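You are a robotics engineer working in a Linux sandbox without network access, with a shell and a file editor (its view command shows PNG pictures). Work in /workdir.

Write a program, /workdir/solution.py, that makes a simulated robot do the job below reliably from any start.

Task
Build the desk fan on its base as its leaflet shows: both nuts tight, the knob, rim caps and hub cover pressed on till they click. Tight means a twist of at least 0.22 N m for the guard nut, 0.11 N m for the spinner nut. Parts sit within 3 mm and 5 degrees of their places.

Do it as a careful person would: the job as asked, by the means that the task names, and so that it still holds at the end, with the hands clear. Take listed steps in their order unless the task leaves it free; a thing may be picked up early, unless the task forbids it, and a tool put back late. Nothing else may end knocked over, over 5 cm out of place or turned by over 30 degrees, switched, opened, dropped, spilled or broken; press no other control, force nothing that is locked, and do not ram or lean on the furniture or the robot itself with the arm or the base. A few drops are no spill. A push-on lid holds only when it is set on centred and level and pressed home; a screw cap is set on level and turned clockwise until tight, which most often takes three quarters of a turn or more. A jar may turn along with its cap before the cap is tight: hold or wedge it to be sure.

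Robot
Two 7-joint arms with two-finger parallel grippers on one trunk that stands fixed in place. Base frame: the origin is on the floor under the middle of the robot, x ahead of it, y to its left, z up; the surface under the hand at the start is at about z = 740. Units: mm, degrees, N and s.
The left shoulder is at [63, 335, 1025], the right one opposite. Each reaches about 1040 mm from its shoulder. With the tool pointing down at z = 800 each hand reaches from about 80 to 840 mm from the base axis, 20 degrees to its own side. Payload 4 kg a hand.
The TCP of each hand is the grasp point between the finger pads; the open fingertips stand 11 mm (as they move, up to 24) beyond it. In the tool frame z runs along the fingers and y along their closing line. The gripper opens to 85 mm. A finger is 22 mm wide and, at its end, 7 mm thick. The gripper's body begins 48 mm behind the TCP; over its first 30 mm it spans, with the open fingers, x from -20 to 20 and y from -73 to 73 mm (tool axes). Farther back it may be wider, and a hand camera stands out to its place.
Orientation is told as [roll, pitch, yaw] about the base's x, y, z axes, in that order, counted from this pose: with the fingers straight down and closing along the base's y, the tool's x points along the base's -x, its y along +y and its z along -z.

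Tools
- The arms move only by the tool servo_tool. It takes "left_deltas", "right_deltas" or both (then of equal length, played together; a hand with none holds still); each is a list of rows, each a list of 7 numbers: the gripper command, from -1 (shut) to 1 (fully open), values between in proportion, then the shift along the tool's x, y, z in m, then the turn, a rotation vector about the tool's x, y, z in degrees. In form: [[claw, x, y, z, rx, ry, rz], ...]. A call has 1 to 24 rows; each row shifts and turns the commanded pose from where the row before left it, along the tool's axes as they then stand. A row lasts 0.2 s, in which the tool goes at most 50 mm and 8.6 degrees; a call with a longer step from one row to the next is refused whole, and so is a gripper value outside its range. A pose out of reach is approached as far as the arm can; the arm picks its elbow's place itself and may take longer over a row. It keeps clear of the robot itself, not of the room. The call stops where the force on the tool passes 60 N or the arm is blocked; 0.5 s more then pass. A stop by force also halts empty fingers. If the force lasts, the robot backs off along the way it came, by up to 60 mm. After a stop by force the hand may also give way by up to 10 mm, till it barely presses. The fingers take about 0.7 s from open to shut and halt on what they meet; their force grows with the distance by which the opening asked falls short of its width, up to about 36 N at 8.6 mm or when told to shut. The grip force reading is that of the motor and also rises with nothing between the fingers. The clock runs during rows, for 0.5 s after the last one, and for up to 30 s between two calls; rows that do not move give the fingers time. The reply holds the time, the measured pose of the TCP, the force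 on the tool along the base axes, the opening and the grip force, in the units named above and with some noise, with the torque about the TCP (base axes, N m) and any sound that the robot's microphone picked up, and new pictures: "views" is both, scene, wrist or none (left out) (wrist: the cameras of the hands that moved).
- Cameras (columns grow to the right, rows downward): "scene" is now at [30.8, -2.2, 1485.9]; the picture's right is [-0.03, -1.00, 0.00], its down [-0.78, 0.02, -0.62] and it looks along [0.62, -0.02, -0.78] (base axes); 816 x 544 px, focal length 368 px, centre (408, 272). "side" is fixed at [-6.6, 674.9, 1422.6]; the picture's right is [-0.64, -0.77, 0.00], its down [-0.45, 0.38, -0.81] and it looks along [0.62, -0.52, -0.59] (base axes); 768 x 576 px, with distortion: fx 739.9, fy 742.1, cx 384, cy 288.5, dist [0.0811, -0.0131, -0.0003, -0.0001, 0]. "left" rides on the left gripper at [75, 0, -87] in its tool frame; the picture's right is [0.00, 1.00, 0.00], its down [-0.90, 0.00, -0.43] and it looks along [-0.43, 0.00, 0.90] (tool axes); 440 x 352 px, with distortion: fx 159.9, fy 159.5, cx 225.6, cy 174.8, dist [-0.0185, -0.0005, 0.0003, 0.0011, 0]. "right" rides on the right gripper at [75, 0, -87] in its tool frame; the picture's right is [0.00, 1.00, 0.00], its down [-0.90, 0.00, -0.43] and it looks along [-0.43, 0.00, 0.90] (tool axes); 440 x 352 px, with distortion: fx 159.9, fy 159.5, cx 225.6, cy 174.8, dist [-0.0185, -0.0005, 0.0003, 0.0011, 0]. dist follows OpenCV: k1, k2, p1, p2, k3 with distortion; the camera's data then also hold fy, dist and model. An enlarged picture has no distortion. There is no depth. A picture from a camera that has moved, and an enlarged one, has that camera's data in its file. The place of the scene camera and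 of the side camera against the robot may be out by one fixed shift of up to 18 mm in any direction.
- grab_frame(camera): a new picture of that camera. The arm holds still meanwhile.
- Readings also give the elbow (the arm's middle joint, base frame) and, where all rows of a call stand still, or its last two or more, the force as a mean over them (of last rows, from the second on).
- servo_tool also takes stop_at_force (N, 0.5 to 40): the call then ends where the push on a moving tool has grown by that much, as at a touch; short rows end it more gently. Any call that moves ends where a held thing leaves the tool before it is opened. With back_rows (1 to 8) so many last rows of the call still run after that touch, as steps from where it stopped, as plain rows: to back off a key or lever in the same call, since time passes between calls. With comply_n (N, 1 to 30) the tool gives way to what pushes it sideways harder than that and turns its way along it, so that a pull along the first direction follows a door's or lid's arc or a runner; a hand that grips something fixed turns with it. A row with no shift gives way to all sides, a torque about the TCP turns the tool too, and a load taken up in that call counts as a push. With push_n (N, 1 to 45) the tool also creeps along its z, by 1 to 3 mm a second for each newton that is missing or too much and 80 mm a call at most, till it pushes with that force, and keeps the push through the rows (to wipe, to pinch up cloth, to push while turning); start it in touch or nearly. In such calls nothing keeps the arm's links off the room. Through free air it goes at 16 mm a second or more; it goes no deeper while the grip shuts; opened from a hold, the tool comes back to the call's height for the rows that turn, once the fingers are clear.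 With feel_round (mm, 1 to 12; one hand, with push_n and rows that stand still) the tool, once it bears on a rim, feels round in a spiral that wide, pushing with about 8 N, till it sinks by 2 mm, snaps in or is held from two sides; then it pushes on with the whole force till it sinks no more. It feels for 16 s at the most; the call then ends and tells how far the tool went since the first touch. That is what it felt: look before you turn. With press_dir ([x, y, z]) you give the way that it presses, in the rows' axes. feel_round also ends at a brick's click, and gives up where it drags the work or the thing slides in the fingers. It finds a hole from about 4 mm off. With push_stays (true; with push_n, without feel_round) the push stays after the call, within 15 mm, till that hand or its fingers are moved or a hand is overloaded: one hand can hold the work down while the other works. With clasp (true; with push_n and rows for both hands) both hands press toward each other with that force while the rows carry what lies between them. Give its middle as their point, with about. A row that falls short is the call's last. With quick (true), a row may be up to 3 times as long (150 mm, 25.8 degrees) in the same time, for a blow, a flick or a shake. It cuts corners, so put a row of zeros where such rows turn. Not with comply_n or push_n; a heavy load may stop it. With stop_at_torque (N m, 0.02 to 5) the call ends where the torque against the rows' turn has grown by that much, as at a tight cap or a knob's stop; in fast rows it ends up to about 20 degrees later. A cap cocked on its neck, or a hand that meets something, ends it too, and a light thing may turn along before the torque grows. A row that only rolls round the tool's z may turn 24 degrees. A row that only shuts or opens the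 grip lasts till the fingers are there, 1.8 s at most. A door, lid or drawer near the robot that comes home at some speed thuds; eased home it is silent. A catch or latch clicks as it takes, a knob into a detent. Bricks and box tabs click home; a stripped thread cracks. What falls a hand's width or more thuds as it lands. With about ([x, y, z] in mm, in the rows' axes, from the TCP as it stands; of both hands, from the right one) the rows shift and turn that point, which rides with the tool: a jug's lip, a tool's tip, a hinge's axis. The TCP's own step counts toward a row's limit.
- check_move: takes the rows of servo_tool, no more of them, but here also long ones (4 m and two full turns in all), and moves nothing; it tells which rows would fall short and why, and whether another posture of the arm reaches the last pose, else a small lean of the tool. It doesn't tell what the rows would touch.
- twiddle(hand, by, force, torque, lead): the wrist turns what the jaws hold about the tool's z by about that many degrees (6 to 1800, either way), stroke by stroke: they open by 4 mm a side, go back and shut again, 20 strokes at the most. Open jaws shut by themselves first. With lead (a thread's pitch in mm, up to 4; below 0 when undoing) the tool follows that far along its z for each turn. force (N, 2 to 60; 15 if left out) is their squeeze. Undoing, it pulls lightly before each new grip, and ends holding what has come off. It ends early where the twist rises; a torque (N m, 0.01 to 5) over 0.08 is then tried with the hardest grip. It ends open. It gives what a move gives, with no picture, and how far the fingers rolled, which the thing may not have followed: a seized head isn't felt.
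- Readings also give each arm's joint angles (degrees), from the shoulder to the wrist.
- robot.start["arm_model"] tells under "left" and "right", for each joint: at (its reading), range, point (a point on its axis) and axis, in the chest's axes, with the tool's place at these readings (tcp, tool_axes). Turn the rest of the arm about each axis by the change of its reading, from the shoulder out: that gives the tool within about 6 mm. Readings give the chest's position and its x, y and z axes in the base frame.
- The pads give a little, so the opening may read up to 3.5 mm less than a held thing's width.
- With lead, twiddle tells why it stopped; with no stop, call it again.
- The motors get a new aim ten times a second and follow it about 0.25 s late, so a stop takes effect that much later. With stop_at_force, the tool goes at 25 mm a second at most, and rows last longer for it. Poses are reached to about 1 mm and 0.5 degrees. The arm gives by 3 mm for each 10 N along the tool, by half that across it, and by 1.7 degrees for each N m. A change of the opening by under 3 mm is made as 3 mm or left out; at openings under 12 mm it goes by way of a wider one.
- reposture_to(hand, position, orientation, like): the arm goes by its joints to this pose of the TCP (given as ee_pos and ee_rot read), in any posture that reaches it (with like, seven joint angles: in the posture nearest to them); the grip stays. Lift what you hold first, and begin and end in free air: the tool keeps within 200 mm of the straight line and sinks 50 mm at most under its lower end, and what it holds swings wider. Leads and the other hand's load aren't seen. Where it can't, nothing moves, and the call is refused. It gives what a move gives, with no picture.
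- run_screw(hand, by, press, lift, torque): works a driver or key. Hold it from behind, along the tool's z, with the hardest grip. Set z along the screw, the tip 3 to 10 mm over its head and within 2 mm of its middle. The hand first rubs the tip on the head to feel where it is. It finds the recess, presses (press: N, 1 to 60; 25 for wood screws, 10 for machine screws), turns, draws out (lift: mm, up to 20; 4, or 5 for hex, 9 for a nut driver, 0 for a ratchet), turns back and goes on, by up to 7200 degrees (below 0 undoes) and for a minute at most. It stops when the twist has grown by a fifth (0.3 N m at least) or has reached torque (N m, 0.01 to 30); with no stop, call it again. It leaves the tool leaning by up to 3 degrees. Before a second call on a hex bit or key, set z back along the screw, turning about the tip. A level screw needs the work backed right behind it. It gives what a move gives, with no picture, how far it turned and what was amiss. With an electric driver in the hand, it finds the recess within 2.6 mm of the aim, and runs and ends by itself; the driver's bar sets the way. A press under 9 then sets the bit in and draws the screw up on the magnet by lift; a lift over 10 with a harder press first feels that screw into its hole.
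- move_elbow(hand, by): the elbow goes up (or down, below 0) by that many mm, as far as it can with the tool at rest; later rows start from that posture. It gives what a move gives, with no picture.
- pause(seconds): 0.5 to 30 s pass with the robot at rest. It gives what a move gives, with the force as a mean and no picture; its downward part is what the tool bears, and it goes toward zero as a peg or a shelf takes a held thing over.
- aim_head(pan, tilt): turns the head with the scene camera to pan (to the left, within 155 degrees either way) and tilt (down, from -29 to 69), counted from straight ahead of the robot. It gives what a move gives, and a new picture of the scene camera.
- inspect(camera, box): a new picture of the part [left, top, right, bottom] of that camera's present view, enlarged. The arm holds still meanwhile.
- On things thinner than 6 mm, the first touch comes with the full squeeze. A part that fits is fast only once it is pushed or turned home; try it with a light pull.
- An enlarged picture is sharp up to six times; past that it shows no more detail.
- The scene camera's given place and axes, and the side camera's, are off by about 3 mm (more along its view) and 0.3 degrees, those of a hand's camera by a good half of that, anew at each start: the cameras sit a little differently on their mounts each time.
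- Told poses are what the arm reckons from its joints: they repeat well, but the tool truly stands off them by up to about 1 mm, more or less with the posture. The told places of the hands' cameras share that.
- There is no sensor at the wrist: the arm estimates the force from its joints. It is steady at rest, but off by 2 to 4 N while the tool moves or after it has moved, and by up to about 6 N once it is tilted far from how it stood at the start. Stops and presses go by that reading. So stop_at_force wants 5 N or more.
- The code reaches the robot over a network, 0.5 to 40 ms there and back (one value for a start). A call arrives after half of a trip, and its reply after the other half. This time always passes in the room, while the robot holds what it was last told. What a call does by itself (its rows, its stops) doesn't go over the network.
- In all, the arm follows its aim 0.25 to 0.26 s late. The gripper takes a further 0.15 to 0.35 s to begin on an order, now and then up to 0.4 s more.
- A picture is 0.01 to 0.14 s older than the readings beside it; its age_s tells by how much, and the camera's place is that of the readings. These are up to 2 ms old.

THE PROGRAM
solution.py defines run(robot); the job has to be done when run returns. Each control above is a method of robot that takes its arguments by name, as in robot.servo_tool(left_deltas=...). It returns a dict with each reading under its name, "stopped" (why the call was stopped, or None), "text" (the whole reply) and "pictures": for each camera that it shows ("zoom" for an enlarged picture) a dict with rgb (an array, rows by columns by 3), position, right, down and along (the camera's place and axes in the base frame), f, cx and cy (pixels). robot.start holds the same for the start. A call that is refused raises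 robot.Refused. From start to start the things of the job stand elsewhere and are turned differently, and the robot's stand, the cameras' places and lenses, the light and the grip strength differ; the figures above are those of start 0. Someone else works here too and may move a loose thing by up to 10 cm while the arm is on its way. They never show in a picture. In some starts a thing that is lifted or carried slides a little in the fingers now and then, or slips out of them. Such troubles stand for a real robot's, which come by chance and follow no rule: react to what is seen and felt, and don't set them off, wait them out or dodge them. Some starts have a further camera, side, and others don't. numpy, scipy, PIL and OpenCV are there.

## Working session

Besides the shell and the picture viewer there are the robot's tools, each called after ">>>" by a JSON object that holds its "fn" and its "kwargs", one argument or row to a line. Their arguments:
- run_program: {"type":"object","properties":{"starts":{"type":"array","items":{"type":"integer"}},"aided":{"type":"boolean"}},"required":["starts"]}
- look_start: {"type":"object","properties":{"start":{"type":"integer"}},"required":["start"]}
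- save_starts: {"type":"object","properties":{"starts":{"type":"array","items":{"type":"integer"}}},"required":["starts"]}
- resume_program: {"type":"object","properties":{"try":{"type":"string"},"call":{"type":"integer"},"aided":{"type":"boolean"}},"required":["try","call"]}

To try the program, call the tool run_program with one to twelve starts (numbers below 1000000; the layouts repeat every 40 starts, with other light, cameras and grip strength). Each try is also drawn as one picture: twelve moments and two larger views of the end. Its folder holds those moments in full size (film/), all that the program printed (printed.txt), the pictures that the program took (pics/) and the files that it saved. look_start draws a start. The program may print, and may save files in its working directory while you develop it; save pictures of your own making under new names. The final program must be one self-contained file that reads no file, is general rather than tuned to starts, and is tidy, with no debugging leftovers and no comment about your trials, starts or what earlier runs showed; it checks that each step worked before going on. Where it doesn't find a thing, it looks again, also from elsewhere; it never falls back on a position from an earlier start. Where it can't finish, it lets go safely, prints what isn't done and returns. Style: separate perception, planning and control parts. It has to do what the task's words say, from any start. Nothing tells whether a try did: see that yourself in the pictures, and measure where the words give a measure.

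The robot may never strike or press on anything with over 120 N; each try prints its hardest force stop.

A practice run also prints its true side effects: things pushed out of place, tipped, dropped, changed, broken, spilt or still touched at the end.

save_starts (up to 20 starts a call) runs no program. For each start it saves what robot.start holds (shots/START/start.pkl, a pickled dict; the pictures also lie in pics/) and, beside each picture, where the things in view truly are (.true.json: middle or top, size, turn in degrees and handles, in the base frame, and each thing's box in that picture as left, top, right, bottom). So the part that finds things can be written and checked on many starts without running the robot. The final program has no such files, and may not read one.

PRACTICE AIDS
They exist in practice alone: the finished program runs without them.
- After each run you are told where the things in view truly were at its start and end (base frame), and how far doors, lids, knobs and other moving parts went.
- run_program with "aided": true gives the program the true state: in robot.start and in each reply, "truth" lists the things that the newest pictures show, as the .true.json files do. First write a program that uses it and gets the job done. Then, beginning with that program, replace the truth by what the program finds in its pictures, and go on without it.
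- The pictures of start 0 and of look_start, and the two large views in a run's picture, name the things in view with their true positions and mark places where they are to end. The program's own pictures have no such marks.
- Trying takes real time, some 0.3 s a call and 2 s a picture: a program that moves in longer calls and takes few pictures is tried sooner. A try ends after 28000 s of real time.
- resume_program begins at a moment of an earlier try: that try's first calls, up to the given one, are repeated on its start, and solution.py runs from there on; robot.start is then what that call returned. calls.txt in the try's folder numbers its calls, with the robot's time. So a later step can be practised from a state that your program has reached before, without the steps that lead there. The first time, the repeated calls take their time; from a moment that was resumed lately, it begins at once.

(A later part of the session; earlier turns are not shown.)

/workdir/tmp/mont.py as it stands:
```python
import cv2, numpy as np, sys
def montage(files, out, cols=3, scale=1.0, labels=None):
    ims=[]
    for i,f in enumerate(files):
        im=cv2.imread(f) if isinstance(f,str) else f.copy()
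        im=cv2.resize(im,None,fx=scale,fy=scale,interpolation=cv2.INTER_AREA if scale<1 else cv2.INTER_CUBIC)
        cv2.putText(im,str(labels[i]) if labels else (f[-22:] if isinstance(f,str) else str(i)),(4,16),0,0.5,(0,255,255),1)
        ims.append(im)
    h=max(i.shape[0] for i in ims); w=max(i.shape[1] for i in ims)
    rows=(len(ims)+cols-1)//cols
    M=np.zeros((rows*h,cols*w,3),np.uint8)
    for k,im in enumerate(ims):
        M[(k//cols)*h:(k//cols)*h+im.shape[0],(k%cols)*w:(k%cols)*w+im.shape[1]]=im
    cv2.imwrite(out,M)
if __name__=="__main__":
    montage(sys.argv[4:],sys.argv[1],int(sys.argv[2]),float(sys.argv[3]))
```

View /workdir/tmp/m.png

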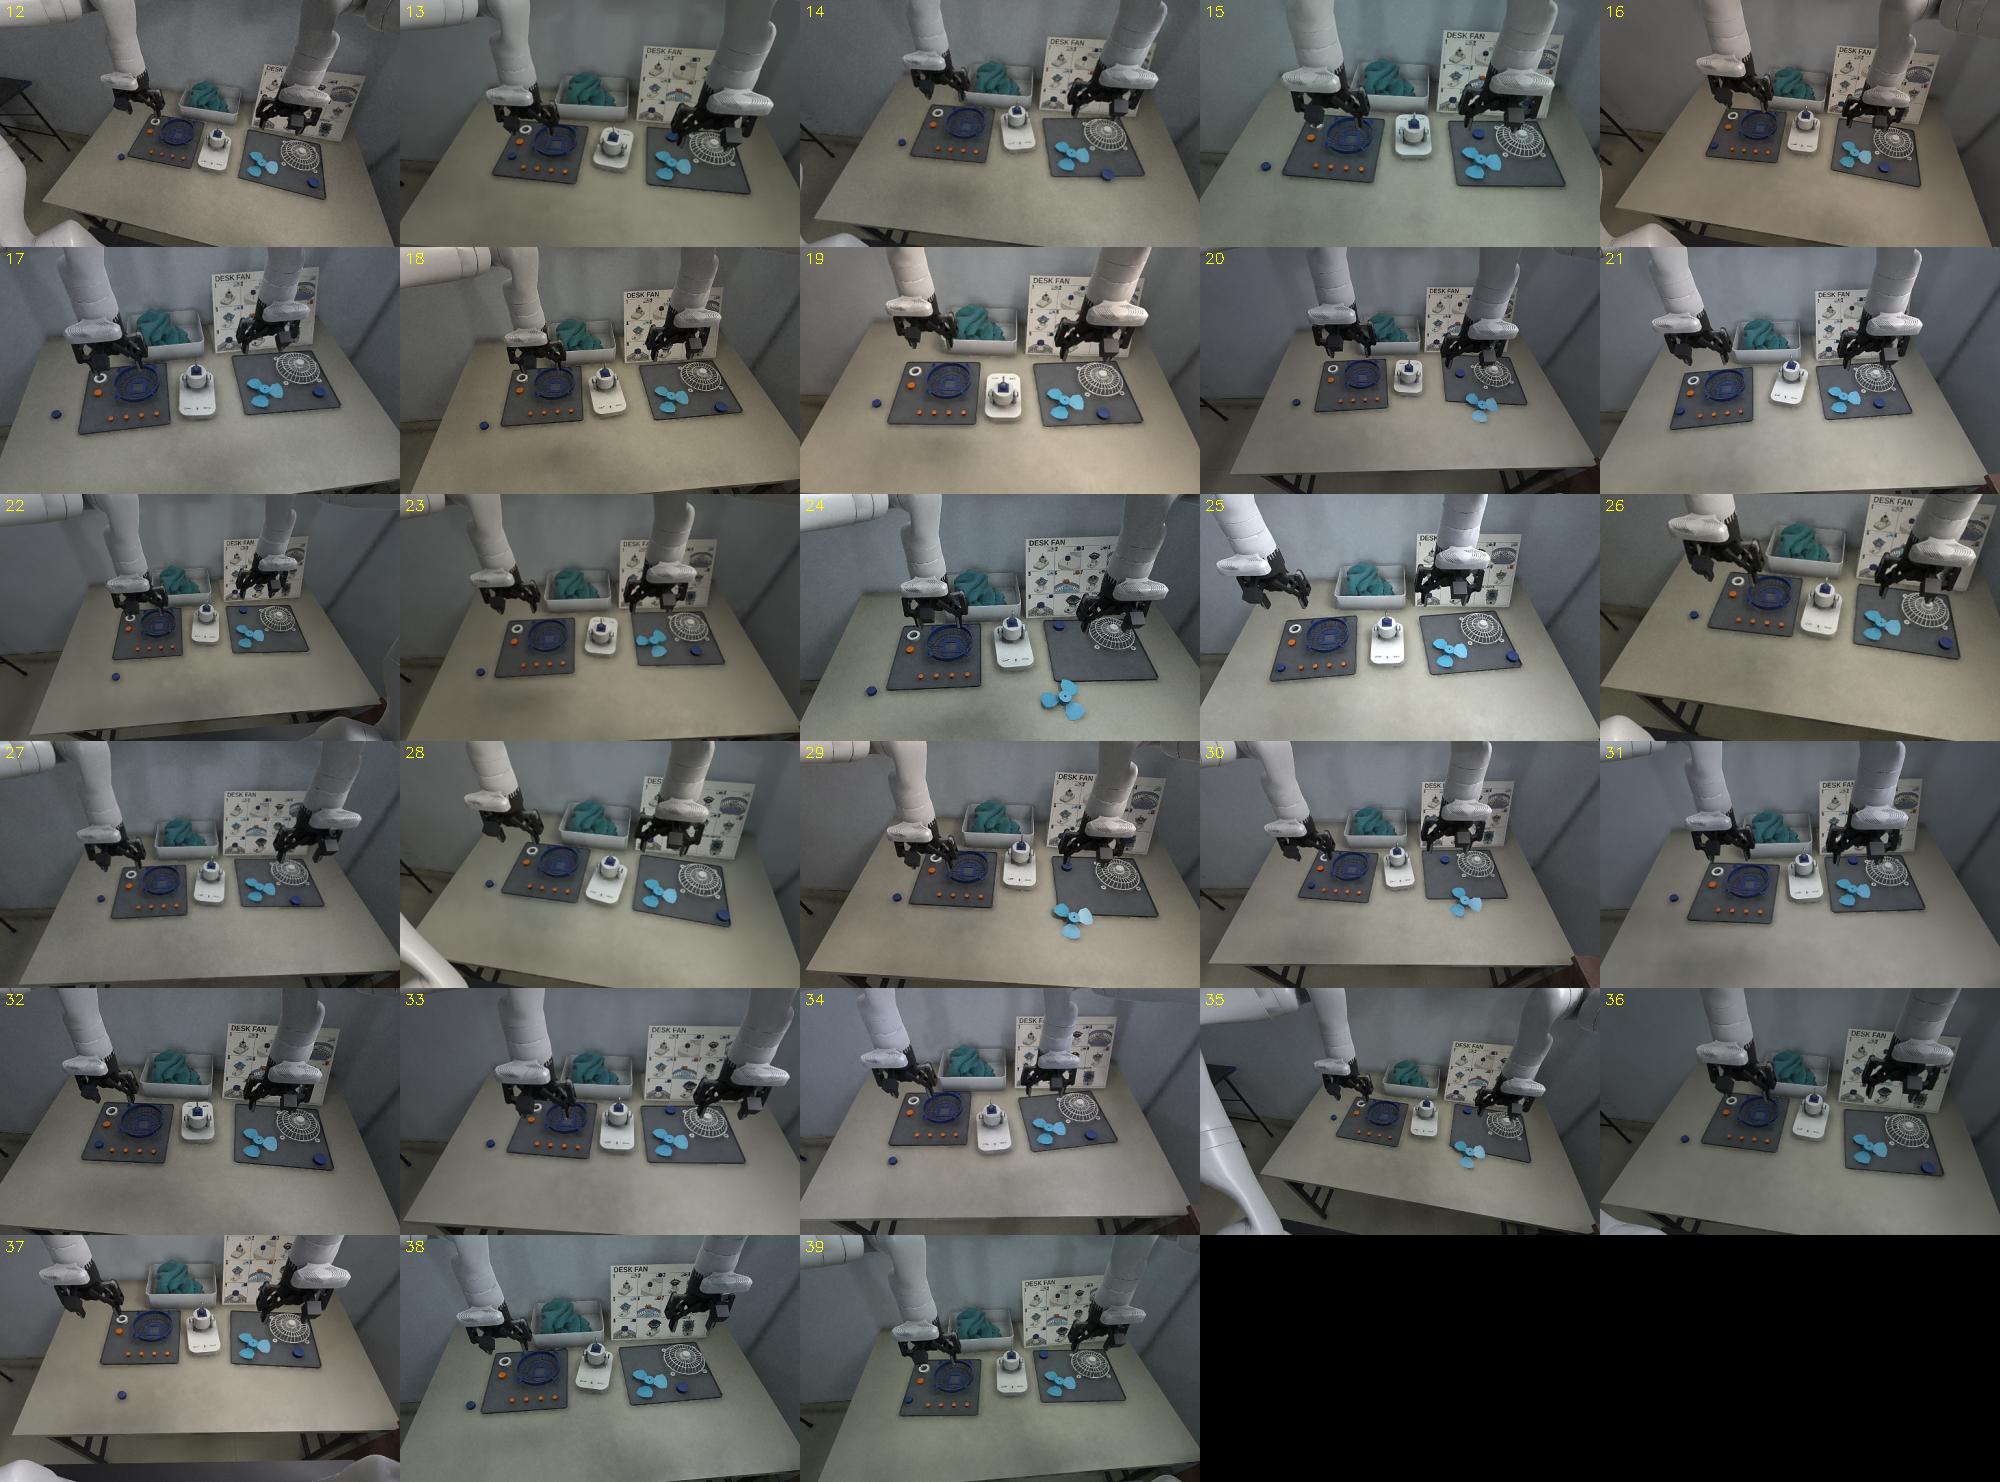

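```bash
cd /workdir; cat > tmp/base_lib.py <<'E'
import numpy as np, cv2, pickle
from scipy.spatial.transform import Rotation as Rot
R0=np.diag([-1.,1,-1])
def R_of(rpy): return Rot.from_euler('xyz',rpy,degrees=True).as_matrix()@R0
def rpy_of(R): return Rot.from_matrix(R@R0).as_euler('xyz',degrees=True)
class Bot:
    def __init__(s,robot):
        s.r=robot; s.last=robot.start; s.claw={'left':1.,'right':1.}
    def pose(s,h): return np.array(s.last[h+'_ee_pos'],float),R_of(s.last[h+'_ee_rot'])
    def call(s,name,**k):
        o=getattr(s.r,name)(**k)
        if 'left_ee_pos' in o: s.last=o
        return o
    def rows(s,h,p1,R1,step=45,ang=8,n=None):
        p0,Ra=s.pose(h)
        rv=Rot.from_matrix(Ra.T@R1).as_rotvec(degrees=True)
        d=np.array(p1,float)-p0
        n=n or int(max(1,np.ceil(np.linalg.norm(d)/step),np.ceil(np.linalg.norm(rv)/ang)))
        out=[];R=Ra
        for i in range(n):
            out.append([s.claw[h],*(R.T@d/n/1000),*(rv/n)])
            R=R@Rot.from_rotvec(rv/n,degrees=True).as_matrix()
        return [[float(v) for v in r] for r in out]
    def move(s,h,p,rpy=(0,0,0),step=45,**k):
        R1=R_of(rpy) if np.ndim(rpy)==1 else rpy
        rows=s.rows(h,p,R1,step)
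        for i in range(0,len(rows),24):
            o=s.call('servo_tool',**{h+'_deltas':rows[i:i+24]},**k)
            if o['stopped']: print('STOP',o['stopped']);break
        return o
    def grip(s,h,w):
        s.claw[h]=float(np.clip(w/42.5-1,-1,1))
        return s.call('servo_tool',**{h+'_deltas':[[s.claw[h],0,0,0,0,0,0]]})
def project(pic,P):
    d=np.asarray(P,float)-pic['position']
    x=d@pic['right']/(d@pic['along']); y=d@pic['down']/(d@pic['along'])
    if 'dist' in pic and pic['dist'] is not None:
        k1,k2,p1,p2,k3=pic['dist']; r2=x*x+y*y; g=1+k1*r2+k2*r2*r2+k3*r2**3
        x,y=x*g+2*p1*x*y+p2*(r2+2*x*x), y*g+p1*(r2+2*y*y)+2*p2*x*y
    return np.stack([pic['f']*x+pic['cx'],pic.get('fy',pic['f'])*y+pic['cy']],-1)
E
cat > tmp/e1.py <<'E'
def run(robot):
    b=Bot(robot)
    print(robot.start.get('truth'))
    b.move('right',[350,-450,1050])
    o=b.move('left',[400,450,1050])
    print(o['text'])
    o=robot.grab_frame(camera='scene')
    print(o['text'])
    o=robot.inspect(camera='scene',box=[395,100,570,235]); print(o['text']); print({k:(v if k!='rgb' else v.shape) for k,v in o['pictures']['zoom'].items()})
    for bx in ([398,105,490,170],[478,105,570,170],[398,165,490,230],[478,165,570,230],[330,220,420,315],[200,230,320,300],[190,290,310,340],[430,230,570,320]):
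        o=robot.inspect(camera='scene',box=bx)
    for bx in ([330,15,560,215],[330,60,450,160],[430,15,550,120],[360,120,480,220],[440,100,560,200],[360,220,520,370],[200,300,370,430],[500,175,650,310],[130,390,230,470]):
        o=robot.inspect(camera='side',box=bx)
E
cat tmp/base_lib.py tmp/e1.py > solution.py
```

```text
(no output)
```

>>> {"fn": "run_program", "kwargs": {
  "starts": [0],
  "aided": true
}}

```text
start 0: the program ran to its end; ended at 8 s after 21 calls; force stops 0; side effects: none; picture: runs/003_start0/film.png
truly, at the start (base frame, mm): desk fan base middle [599.0, 59.0, 818.0], turned -82.0 degrees; pegged fan guard middle [623.0, 307.0, 770.0], turned -82.0 degrees; fan propeller middle [545.0, -171.0, 757.0], turned -91.0 degrees; domed fan guard middle [640.0, -323.0, 767.0], turned -91.0 degrees; guard nut middle [657.0, 453.0, 750.0], turned -82.0 degrees; spinner nut middle [587.0, 443.0, 751.0], turned -82.0 degrees; rim cap middle [480.0, 371.0, 751.0], turned -82.0 degrees; rim cap middle [487.0, 322.0, 751.0], turned -82.0 degrees; rim cap middle [495.0, 273.0, 751.0], turned -82.0 degrees; rim cap middle [502.0, 223.0, 751.0], turned -82.0 degrees; hub cover middle [711.0, -127.0, 752.0], turned -105.0 degrees; fan speed knob middle [474.0, 429.0, 752.0], turned 113.0 degrees; fan nuts tray middle [587.0, 342.0, 745.0], turned -82.0 degrees; fan blade tray middle [599.0, -250.0, 745.0], turned -91.0 degrees; teal t-shirt middle [864.0, 193.0, 788.0], its own corners (two of the hem, then the upper outer ends) [[770.0, 184.0, 749.0], [874.0, 212.0, 746.0], [783.0, 64.0, 756.0], [795.0, 252.0, 745.0]], the middle of its top edge [974.0, 160.0, 749.0], 12% lying open; laundry tub middle [872.0, 170.0, 782.0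], turned -90.0 degrees
truly, at the end (base frame, mm): desk fan base middle [599.0, 59.0, 818.0], turned -82.0 degrees; pegged fan guard middle [623.0, 307.0, 770.0], turned -82.0 degrees; fan propeller middle [545.0, -171.0, 757.0], turned -91.0 degrees; domed fan guard middle [640.0, -323.0, 767.0], turned -91.0 degrees; guard nut middle [657.0, 453.0, 750.0], turned -82.0 degrees; spinner nut middle [587.0, 443.0, 751.0], turned -82.0 degrees; rim cap middle [480.0, 371.0, 751.0], turned -82.0 degrees; rim cap middle [487.0, 322.0, 751.0], turned -82.0 degrees; rim cap middle [495.0, 273.0, 751.0], turned -82.0 degrees; rim cap middle [502.0, 223.0, 751.0], turned -82.0 degrees; hub cover middle [711.0, -127.0, 752.0], turned -105.0 degrees; fan speed knob middle [474.0, 429.0, 752.0], turned 113.0 degrees; stock card middle [90.0, -567.0, 851.0], turned -176.0 degrees; fan nuts tray middle [587.0, 342.0, 745.0], turned -82.0 degrees; fan blade tray middle [599.0, -250.0, 745.0], turned -91.0 degrees
15.0, 15.0, 15.0], 'yaw': -82.0, 'tilt': 0, 'foot_top_z': [744.0, 759.0]}, {'name': 'rim cap', 'centre': [495.0, 273.0, 751.0], 'size': [15.0, 15.0, 15.0], 'yaw': -82.0, 'tilt': 0, 'foot_top_z': [744.0, 759.0]}, {'name': 'rim cap', 'centre': [502.0, 223.0, 751.0], 'size': [15.0, 15.0, 15.0], 'yaw': -82.0, 'tilt': 0, 'foot_top_z': [744.0, 759.0]}, {'name': 'hub cover', 'centre': [711.0, -127.0, 752.0], 'size': [42.0, 42.0, 17.0], 'yaw': -105.0, 'tilt': 0, 'foot_top_z': [744.0, 761.0]}, {'name': 'fan speed knob', 'centre': [474.0, 429.0, 752.0], 'size': [28.0, 28.0, 16.0], 'yaw': 113.0, 'tilt': 0, 'foot_top_z': [744.0, 760.0]}, {'name': 'fan nuts tray', 'centre': [587.0, 342.0, 745.0], 'size': [300.0, 285.0, 11.0], 'yaw': -82.0, 'tilt': 0, 'foot_top_z': [740.0, 751.0]},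 {'name': 'fan blade tray', 'centre': [599.0, -250.0, 745.0], 'size': [340.0, 285.0, 11.0], 'yaw': -91.0, 'tilt': 0, 'foot_top_z': [740.0, 751.0]}, {'name': 'teal t-shirt', 'centre': [864.0, 193.0, 788.0], 'corners': [[927.0, 268.0, 805.0], [774.0, 264.0, 747.0], [800.0, 45.0, 751.0], [949.0, 92.0, 746.0]], 'top_z': 888.0, 'own_corners': [[770.0, 184.0, 749.0], [874.0, 212.0, 746.0], [783.0, 64.0, 756.0], [795.0, 252.0, 745.0]], 'lies_open': 0.12, 'neck': [974.0, 160.0, 749.0]}, {'name': 'laundry tub', 'centre': [872.0, 170.0, 782.0], 'size': [300.0, 214.0, 85.0], 'yaw': -90.0, 'tilt': 0, 'foot_top_z': [740.0, 825.0]}]
clock: 6.9
left_ee_pos: [401.0, 449.5, 1050.1]
left_ee_rot: [0.1, -0.1, -0.1]
left_wrist_force: [0.8, 0.1, 0.4]
left_wrist_torque: [-0.07, 0.22, -0.16]
left_gripper_width: 85.2
left_grip_force: 0.1
left_joint angles: [26.4, 10.1, 54.8, 98.6, -8.5, 75.6, -149.9]
left_elbow: [134.1, 301.9, 1438.1]
right_ee_pos: [350.5, -449.0, 1050.2]
right_ee_rot: [-0.1, -0.2, -0.1]
right_wrist_force: [0.1, -1.0, 1.5]
right_wrist_torque: [0.15, 0.14, 0.05]
right_gripper_width: 85.2
right_grip_force: 0.1
right_joint angles: [-91.8, 23.2, -93.4, 102.8, 23.6, 79.4, 173.5]
right_elbow: [43.0, -489.0, 1414.0]
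left joints allow a turn about the tool's z of: [330.0, -80.0]
chest position: [0.1, -0.0, 1024.7]
chest axes: [[1.0, 0.0, 0.0], [0.0, 1.0, 0.0], [0.0, 0.0, 1.0]]
head pan, tilt: [-1.5, 51.5]
taken
4.03 times; it has an f, cx and cy of its own
{'position': array([  30.9,   -2.2, 1485.9]), 'right': array([-0.0253, -0.9997,  0.    ]), 'down': array([-0.7818,  0.0198, -0.6232]), 'along': array([ 0.623 , -0.0158, -0.7821]), 'f': 1481.2, 'cx': 107.8, 'cy': 693.1, 'age_s': 0.029, 'rgb': (544, 816, 3)}
```

```bash
cd /workdir; ls runs/003_start0 runs/003_start0/pics; cat runs/003_start0/calls.txt | cut -c1-200; python3 tmp/mont.py tmp/m.png 2 1.2 $(ls runs/003_start0/pics/*zoom*.png | sed -n 2,5p)
```

```text
runs/003_start0:
calls.txt
film
film.png
pics
printed.txt
solution.py

runs/003_start0/pics:
000_left.json
000_left.png
000_right.json
000_right.png
000_scene.json
000_scene.png
000_side.json
000_side.png
004_scene.json
004_scene.png
005_zoom.json
005_zoom.png
006_zoom.json
006_zoom.png
007_zoom.json
007_zoom.png
008_zoom.json
008_zoom.png
009_zoom.json
009_zoom.png
010_zoom.json
010_zoom.png
011_zoom.json
011_zoom.png
012_zoom.json
012_zoom.png
013_zoom.json
013_zoom.png
014_zoom.json
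014_zoom.png
015_zoom.json
015_zoom.png
016_zoom.json
016_zoom.png
017_zoom.json
017_zoom.png
018_zoom.json
018_zoom.png
019_zoom.json
019_zoom.png
020_zoom.json
020_zoom.png
021_zoom.json
021_zoom.png
022_zoom.json
022_zoom.png
1 4.8 s servo_tool
2 6.9 s servo_tool
3 7.0 s grab_frame
4 7.0 s inspect
5 7.1 s inspect
6 7.1 s inspect
7 7.2 s inspect
8 7.2 s inspect
9 7.3 s inspect
10 7.3 s inspect
11 7.4 s inspect
12 7.4 s inspect
13 7.5 s inspect
14 7.5 s inspect
15 7.6 s inspect
16 7.6 s inspect
17 7.7 s inspect
18 7.7 s inspect
19 7.8 s inspect
20 7.8 s inspect
21 7.9 s inspect
```

View /workdir/tmp/m.png

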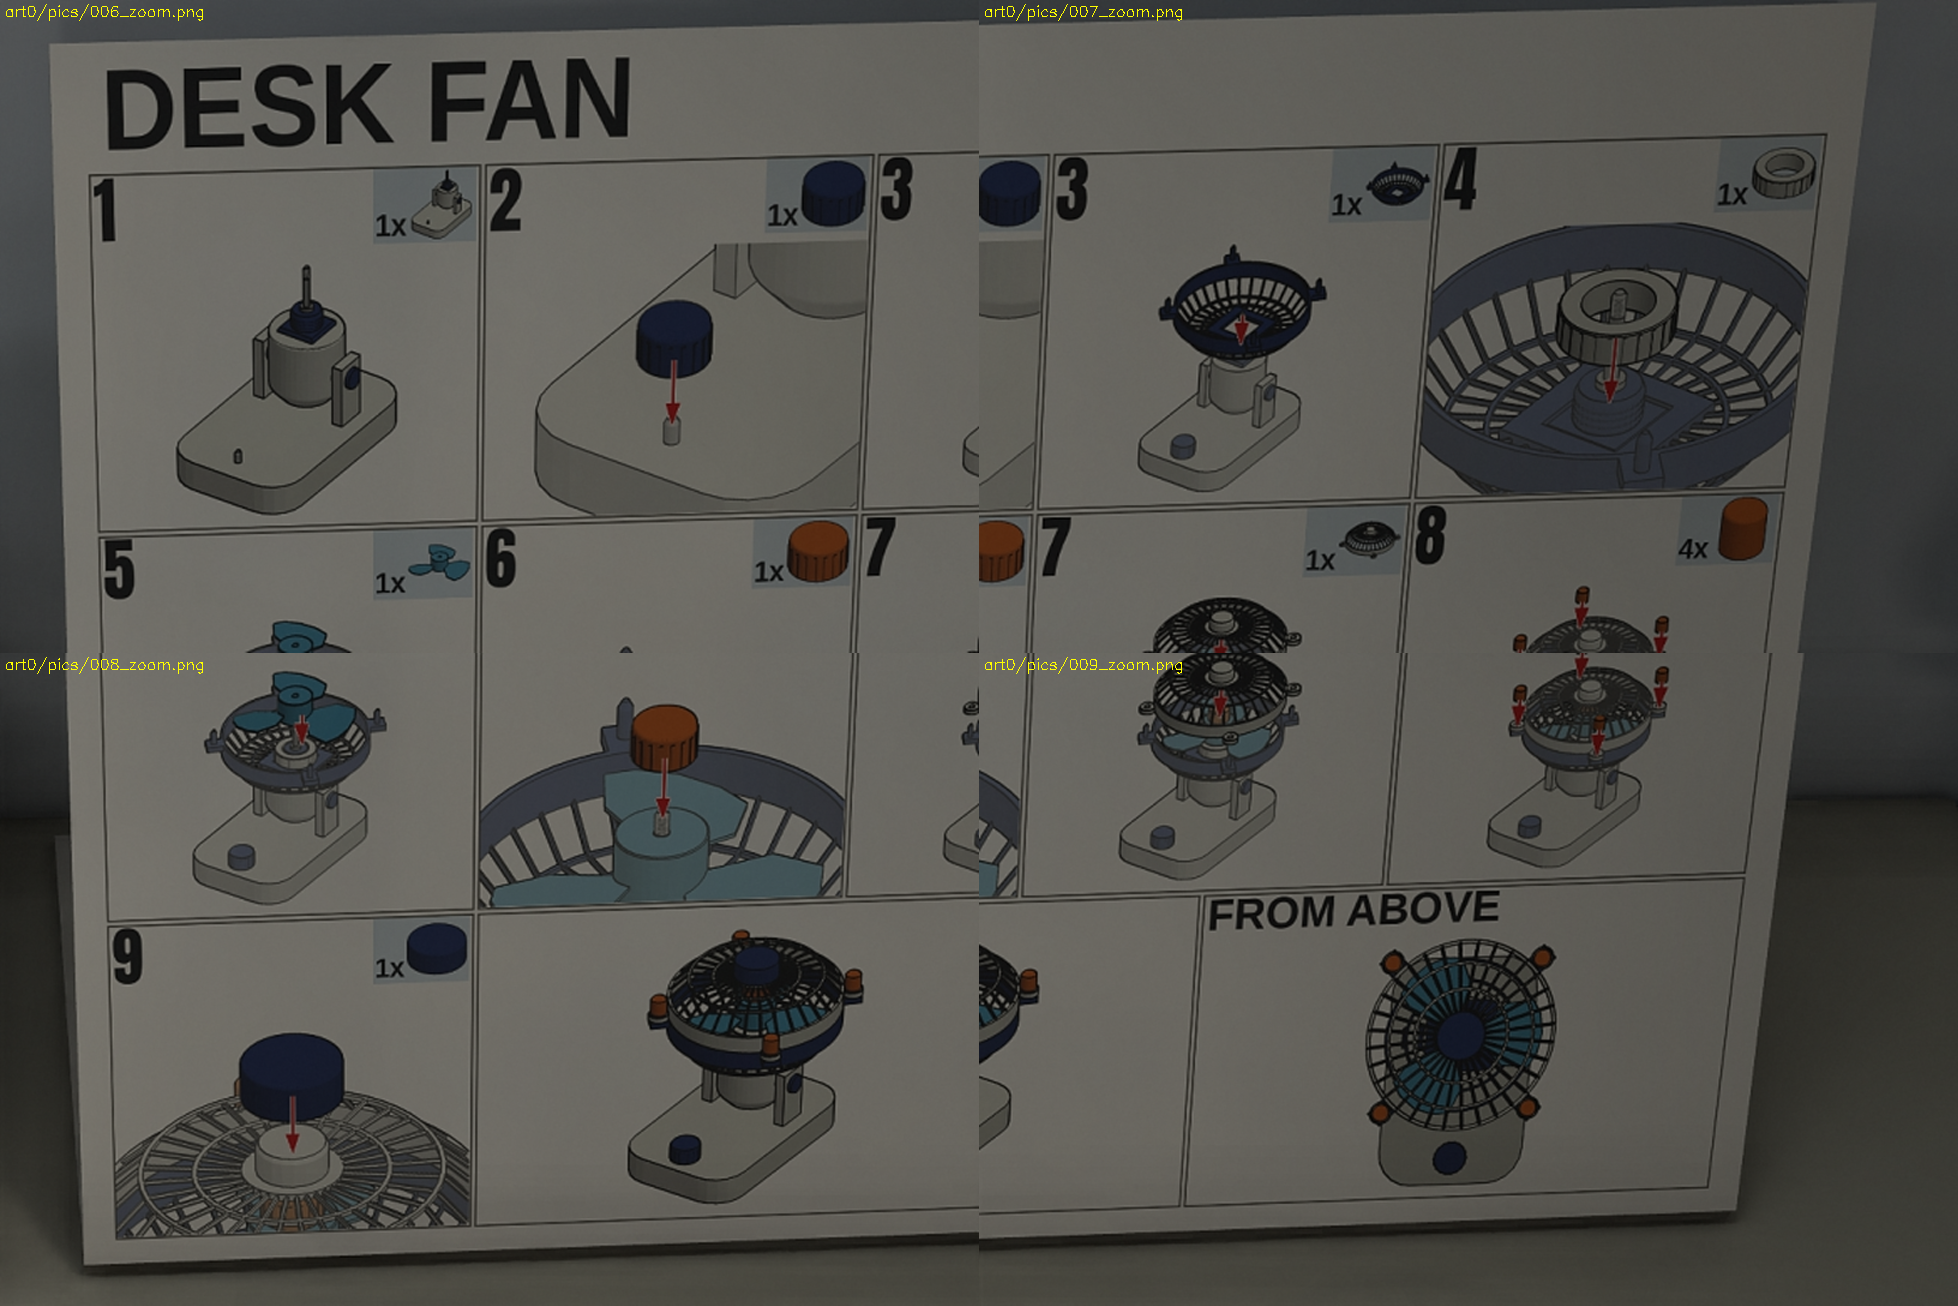

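```bash
cd /workdir; P=runs/003_start0/pics; python3 tmp/mont.py tmp/m.png 2 1.1 $P/010_zoom.png $P/011_zoom.png $P/019_zoom.png $P/020_zoom.png $P/021_zoom.png $P/022_zoom.png; cat $P/010_zoom.json
```

```text
{"position": [30.8, -2.2, 1485.9], "right": [-0.0254, -0.9997, 0.0], "down": [-0.7818, 0.0198, -0.6232], "along": [0.623, -0.0158, -0.7821], "f": 2104.9, "cx": 597.0, "cy": 297.8, "age_s": 0.032}
```

View /workdir/tmp/m.png

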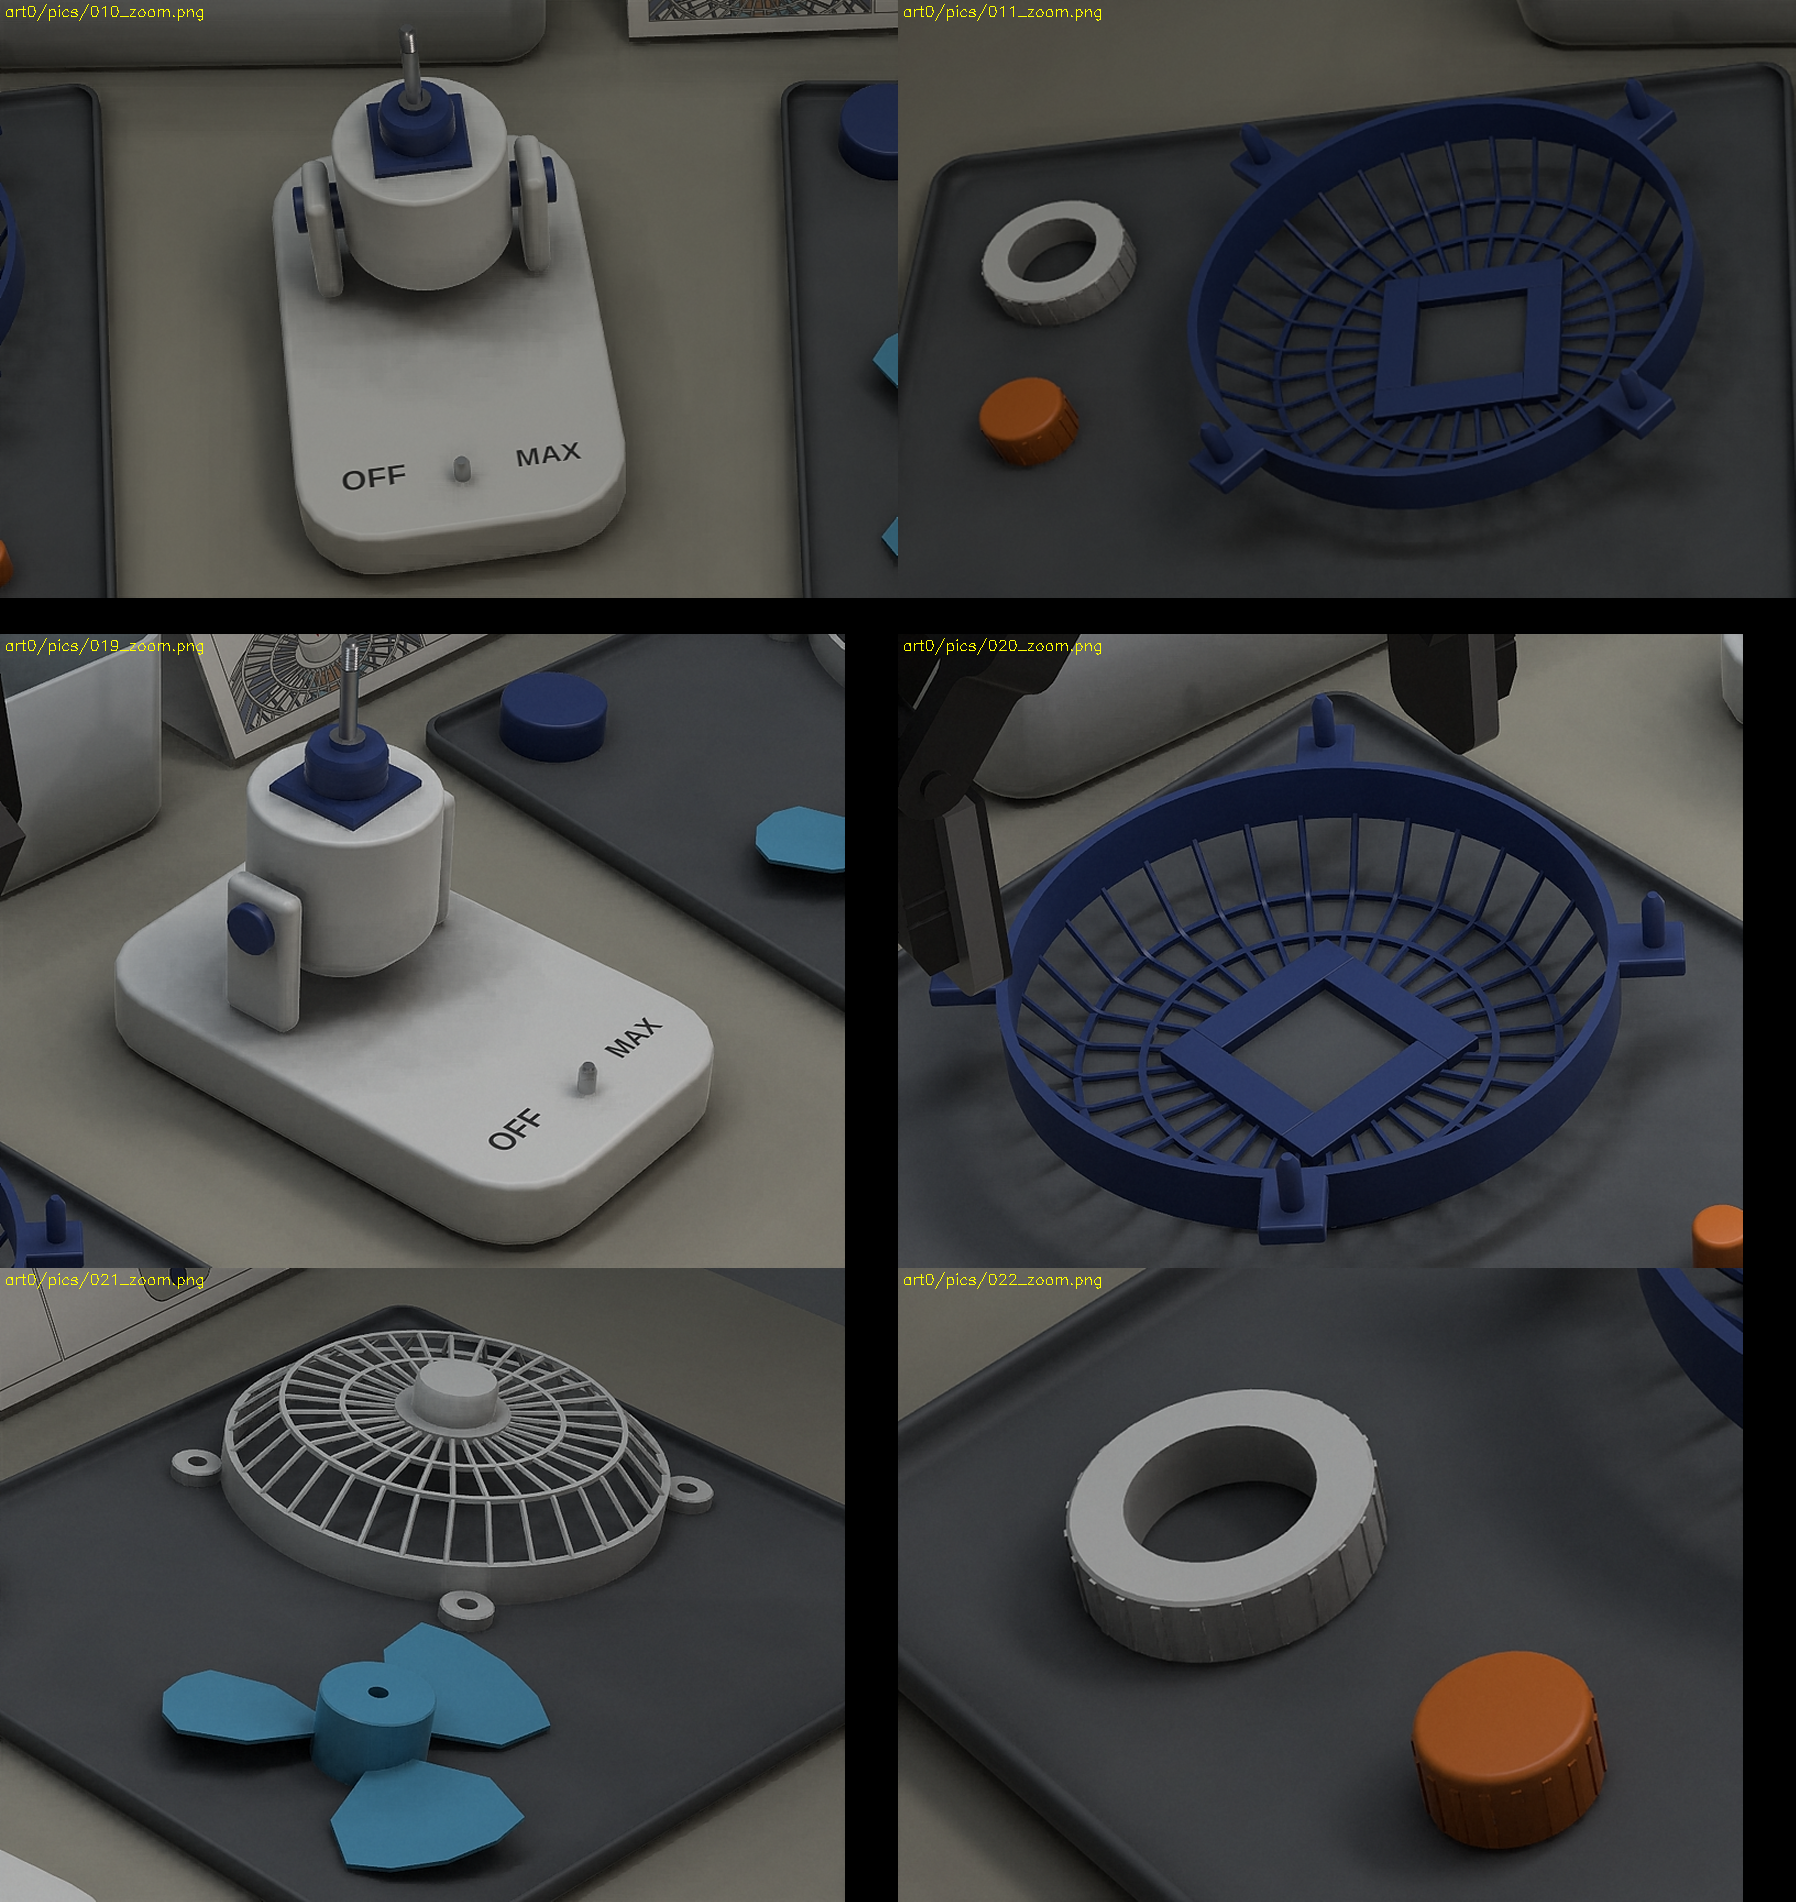

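```bash
cd /workdir
cat > tmp/e2.py <<'E'
def zoom(b,cam,P,half):
    o=b.r.grab_frame(camera=cam) if cam not in getattr(b,'pic',{}) else None
    pic=o['pictures'][cam]
    c=project(pic,P); d=(np.array(P)-pic['position'])@pic['along']
    hw=max(half*pic['f']/d*1.25,36.7); hh=hw*0.8
    box=[max(0,c[0]-hw),max(0,c[1]-hh),min(440,c[0]+hw),min(352,c[1]+hh)]
    return b.r.inspect(camera=cam,box=[int(round(v)) for v in box])
def run(robot):
    b=Bot(robot)
    T={}
    for t in robot.start['truth']: T[t['name']]=t
    b.move('right',[350,-450,1050])
    def view(h,name,P,half,hs,yaws,pitch=0):
        for hh in hs:
            for yw in yaws:
                b.move(h,[P[0],P[1],P[2]+hh],(0,pitch,yw))
                o=b.call('pause',seconds=0.5)
                z=zoom(b,h,P,half)
                print(name,h,hh,yw,o[h+'_ee_pos'],o[h+'_ee_rot'],o[h+'_joint angles'])
    c=lambda n,dz=0:np.array(T[n]['centre'])+[0,0,dz]
    a=np.radians(T['desk fan base']['yaw']); ey=np.array([-np.sin(a),np.cos(a),0])
    B=c('desk fan base'); 
    view('left','boss',B+ey*35+[0,0,40],45,[90],[0,-60,-120,60])
    view('left','spindle',B-ey*72+[0,0,-45],25,[60],[0])
    b.move('left',[450,200,950])
    view('left','pg',c('pegged fan guard'),100,[110],[0,-90,90])
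    view('left','gn',c('guard nut'),30,[60],[0,-90,90])
    view('left','sn',c('spinner nut'),20,[50],[0,-90])
    view('left','cap',c('rim cap'),20,[50],[0,-90])
    view('left','knob',c('fan speed knob'),20,[50],[0,-90])
    b.move('left',[400,450,1050])
    view('right','prop',c('fan propeller'),75,[90],[0,90,-90])
    view('right','dome',c('domed fan guard'),100,[110],[0,90,-90])
    view('right','hub',c('hub cover'),30,[70],[0,60])
E
cat tmp/base_lib.py tmp/e2.py > solution.py
```

```text
(no output)
```

>>> {"fn": "run_program", "kwargs": {
  "starts": [0],
  "aided": true
}}

```text
start 0: the program ran to its end; ended at 108 s after 103 calls; force stops 0; side effects: none; picture: runs/004_start0/film.png
truly, at the start (base frame, mm): desk fan base middle [599.0, 59.0, 818.0], turned -82.0 degrees; pegged fan guard middle [623.0, 307.0, 770.0], turned -82.0 degrees; fan propeller middle [545.0, -171.0, 757.0], turned -91.0 degrees; domed fan guard middle [640.0, -323.0, 767.0], turned -91.0 degrees; guard nut middle [657.0, 453.0, 750.0], turned -82.0 degrees; spinner nut middle [587.0, 443.0, 751.0], turned -82.0 degrees; rim cap middle [480.0, 371.0, 751.0], turned -82.0 degrees; rim cap middle [487.0, 322.0, 751.0], turned -82.0 degrees; rim cap middle [495.0, 273.0, 751.0], turned -82.0 degrees; rim cap middle [502.0, 223.0, 751.0], turned -82.0 degrees; hub cover middle [711.0, -127.0, 752.0], turned -105.0 degrees; fan speed knob middle [474.0, 429.0, 752.0], turned 113.0 degrees; fan nuts tray middle [587.0, 342.0, 745.0], turned -82.0 degrees; fan blade tray middle [599.0, -250.0, 745.0], turned -91.0 degrees; teal t-shirt middle [864.0, 193.0, 788.0], its own corners (two of the hem, then the upper outer ends) [[770.0, 184.0, 749.0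], [874.0, 212.0, 746.0], [783.0, 64.0, 756.0], [795.0, 252.0, 745.0]], the middle of its top edge [974.0, 160.0, 749.0], 12% lying open; laundry tub middle [872.0, 170.0, 782.0], turned -90.0 degrees
truly, at the end (base frame, mm): desk fan base middle [599.0, 59.0, 818.0], turned -82.0 degrees; pegged fan guard middle [568.0, 334.0, 770.0], turned 20.0 degrees; fan propeller middle [545.0, -171.0, 757.0], turned -91.0 degrees; domed fan guard middle [640.0, -323.0, 767.0], turned -91.0 degrees; guard nut middle [657.0, 453.0, 750.0], turned -82.0 degrees; spinner nut middle [587.0, 443.0, 751.0], turned -82.0 degrees; rim cap middle [480.0, 371.0, 751.0], turned -82.0 degrees; rim cap middle [485.0, 322.0, 751.0], turned -81.0 degrees; rim cap middle [495.0, 272.0, 751.0], turned -82.0 degrees; rim cap middle [502.0, 223.0, 751.0], turned -82.0 degrees; hub cover middle [711.0, -127.0, 752.0], turned -105.0 degrees; fan speed knob middle [474.0, 429.0, 752.0], turned 113.0 degrees; fan blade tray middle [599.0, -250.0, 745.0], turned -91.0 degrees; desk fan leaflet middle [881.0, -224.0, 873.0], turned -88.0 degrees; laundry tub middle [872.0, 170.0, 782.0], turned -90.0 degrees; teal t-shirt middle [864.0, 193.0, 788.0], its own corners (two of the hem, then the upper outer ends) [[770.0, 184.0, 749.0], [874.0, 212.0, 746.0], [783.0, 64.0, 756.0], [795.0, 252.0, 745.0]], the middle of its top edge [974.0, 160.0, 749.0], 12% lying open
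 [48.3, 70.3, 98.7, 49.6, -79.9, 109.0, -175.4]
boss left 90 -60 [633.8, 63.5, 948.3] [-0.4, -0.1, -59.9] [47.7, 65.7, 86.5, 49.0, -69.4, 103.5, -117.3]
boss left 90 -120 [634.3, 63.6, 948.0] [0.3, 0.2, -120.1] [48.0, 63.8, 81.7, 49.8, -64.7, 100.3, -57.6]
boss left 90 60 [634.2, 63.8, 948.1] [-0.1, 0.0, 60.3] [44.3, 56.9, 59.7, 49.1, -46.4, 92.1, 116.2]
spindle left 60 0 [527.6, 50.2, 832.9] [0.4, 0.2, -0.4] [53.4, 49.0, 41.2, 83.1, -34.2, 61.3, 175.2]
pg left 110 0 [622.7, 307.3, 880.2] [0.0, 0.0, 0.1] [-0.2, 42.7, -4.4, 74.8, 3.3, 62.6, 175.4]
pg left 110 -90 [621.6, 306.6, 880.0] [0.1, 0.1, -44.0] [-25.5, 85.4, -112.0, 73.9, 91.8, 112.4, 175.1]
pg left 110 90 [622.9, 307.7, 879.8] [-0.1, 0.2, 89.8] [-28.9, 71.8, -88.6, 73.5, 72.0, 93.6, 45.1]
gn left 60 0 [656.6, 452.9, 809.8] [0.0, 0.1, 0.4] [-38.3, 82.3, -91.5, 65.1, 83.5, 94.7, 152.4]
gn left 60 -90 [656.4, 453.2, 809.7] [-0.1, 0.1, -23.1] [-37.7, 86.5, -99.7, 65.1, 90.7, 100.3, 175.4]
gn left 60 90 [656.2, 453.5, 809.7] [0.1, -0.2, 89.9] [-37.7, 86.3, -99.4, 65.3, 90.7, 100.2, 62.3]
sn left 50 0 [587.1, 442.7, 800.8] [0.0, -0.4, 0.3] [-45.6, 86.3, -98.0, 84.1, 87.3, 98.1, 140.7]
sn left 50 -90 [587.2, 443.3, 801.3] [-0.2, -0.3, -34.1] [-45.1, 88.8, -101.8, 83.7, 89.9, 101.6, 175.3]
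cap left 50 0 [501.2, 223.2, 800.2] [0.2, 0.2, 0.0] [-26.2, 68.4, -78.4, 101.9, 70.5, 75.3, 109.1]
cap left 50 -90 [502.7, 223.1, 801.2] [0.2, 0.0, -73.0] [-23.1, 95.1, -110.2, 102.1, 91.1, 110.8, 175.3]
knob left 50 0 [473.4, 428.7, 802.2] [0.0, 0.0, -0.2] [-55.2, 84.1, -97.9, 107.8, 82.0, 95.6, 126.7]
knob left 50 -90 [473.2, 429.8, 801.9] [-0.2, 0.1, -50.8] [-49.8, 99.4, -115.8, 107.7, 91.4, 117.4, 175.3]
prop right 90 0 [544.1, -173.4, 847.2] [0.0, -0.1, -0.1] [-10.7, 50.3, -51.9, 88.7, 43.2, 62.5, 128.0]
prop right 90 90 [544.1, -170.6, 846.6] [0.0, 0.0, 68.9] [-13.4, 91.9, -115.3, 88.2, 92.9, 115.2, 175.1]
prop right 90 -90 [544.6, -170.8, 846.8] [-0.3, -0.1, -89.7] [-18.0, 72.0, -87.3, 87.6, 71.6, 88.4, 21.5]
dome right 110 0 [639.4, -322.8, 876.4] [0.3, 0.0, 0.0] [-28.3, 77.3, -96.3, 69.5, 79.9, 100.1, 137.1]
dome right 110 90 [639.6, -322.9, 876.5] [0.1, 0.0, 39.1] [-27.0, 82.1, -105.0, 69.5, 87.5, 106.8, 175.3]
dome right 110 -90 [639.7, -323.2, 877.0] [0.2, 0.2, -89.7] [-28.7, 73.4, -89.6, 69.7, 74.2, 95.1, 48.7]
hub right 70 0 [711.4, -127.5, 821.7] [-0.2, 0.1, -0.1] [1.7, 81.4, -88.3, 38.6, 83.4, 95.9, 139.5]
hub right 70 60 [711.1, -128.1, 820.6] [0.0, 0.0, 36.8] [1.5, 83.9, -96.6, 39.4, 91.3, 98.9, 175.6]
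```

```bash
cd /workdir; P=runs/004_start0/pics; ls $P | grep zoom.png | tr '\n' ' '; python3 tmp/mont.py tmp/m.png 4 1.1 $(ls $P/*zoom.png | head -16)
```

```text
006_zoom.png 010_zoom.png 015_zoom.png 020_zoom.png 024_zoom.png 030_zoom.png 035_zoom.png 040_zoom.png 045_zoom.png 049_zoom.png 054_zoom.png 059_zoom.png 063_zoom.png 068_zoom.png 072_zoom.png 077_zoom.png 081_zoom.png 087_zoom.png 092_zoom.png 097_zoom.png 102_zoom.png 106_zoom.png 111_zoom.png 116_zoom.png 120_zoom.png 
```

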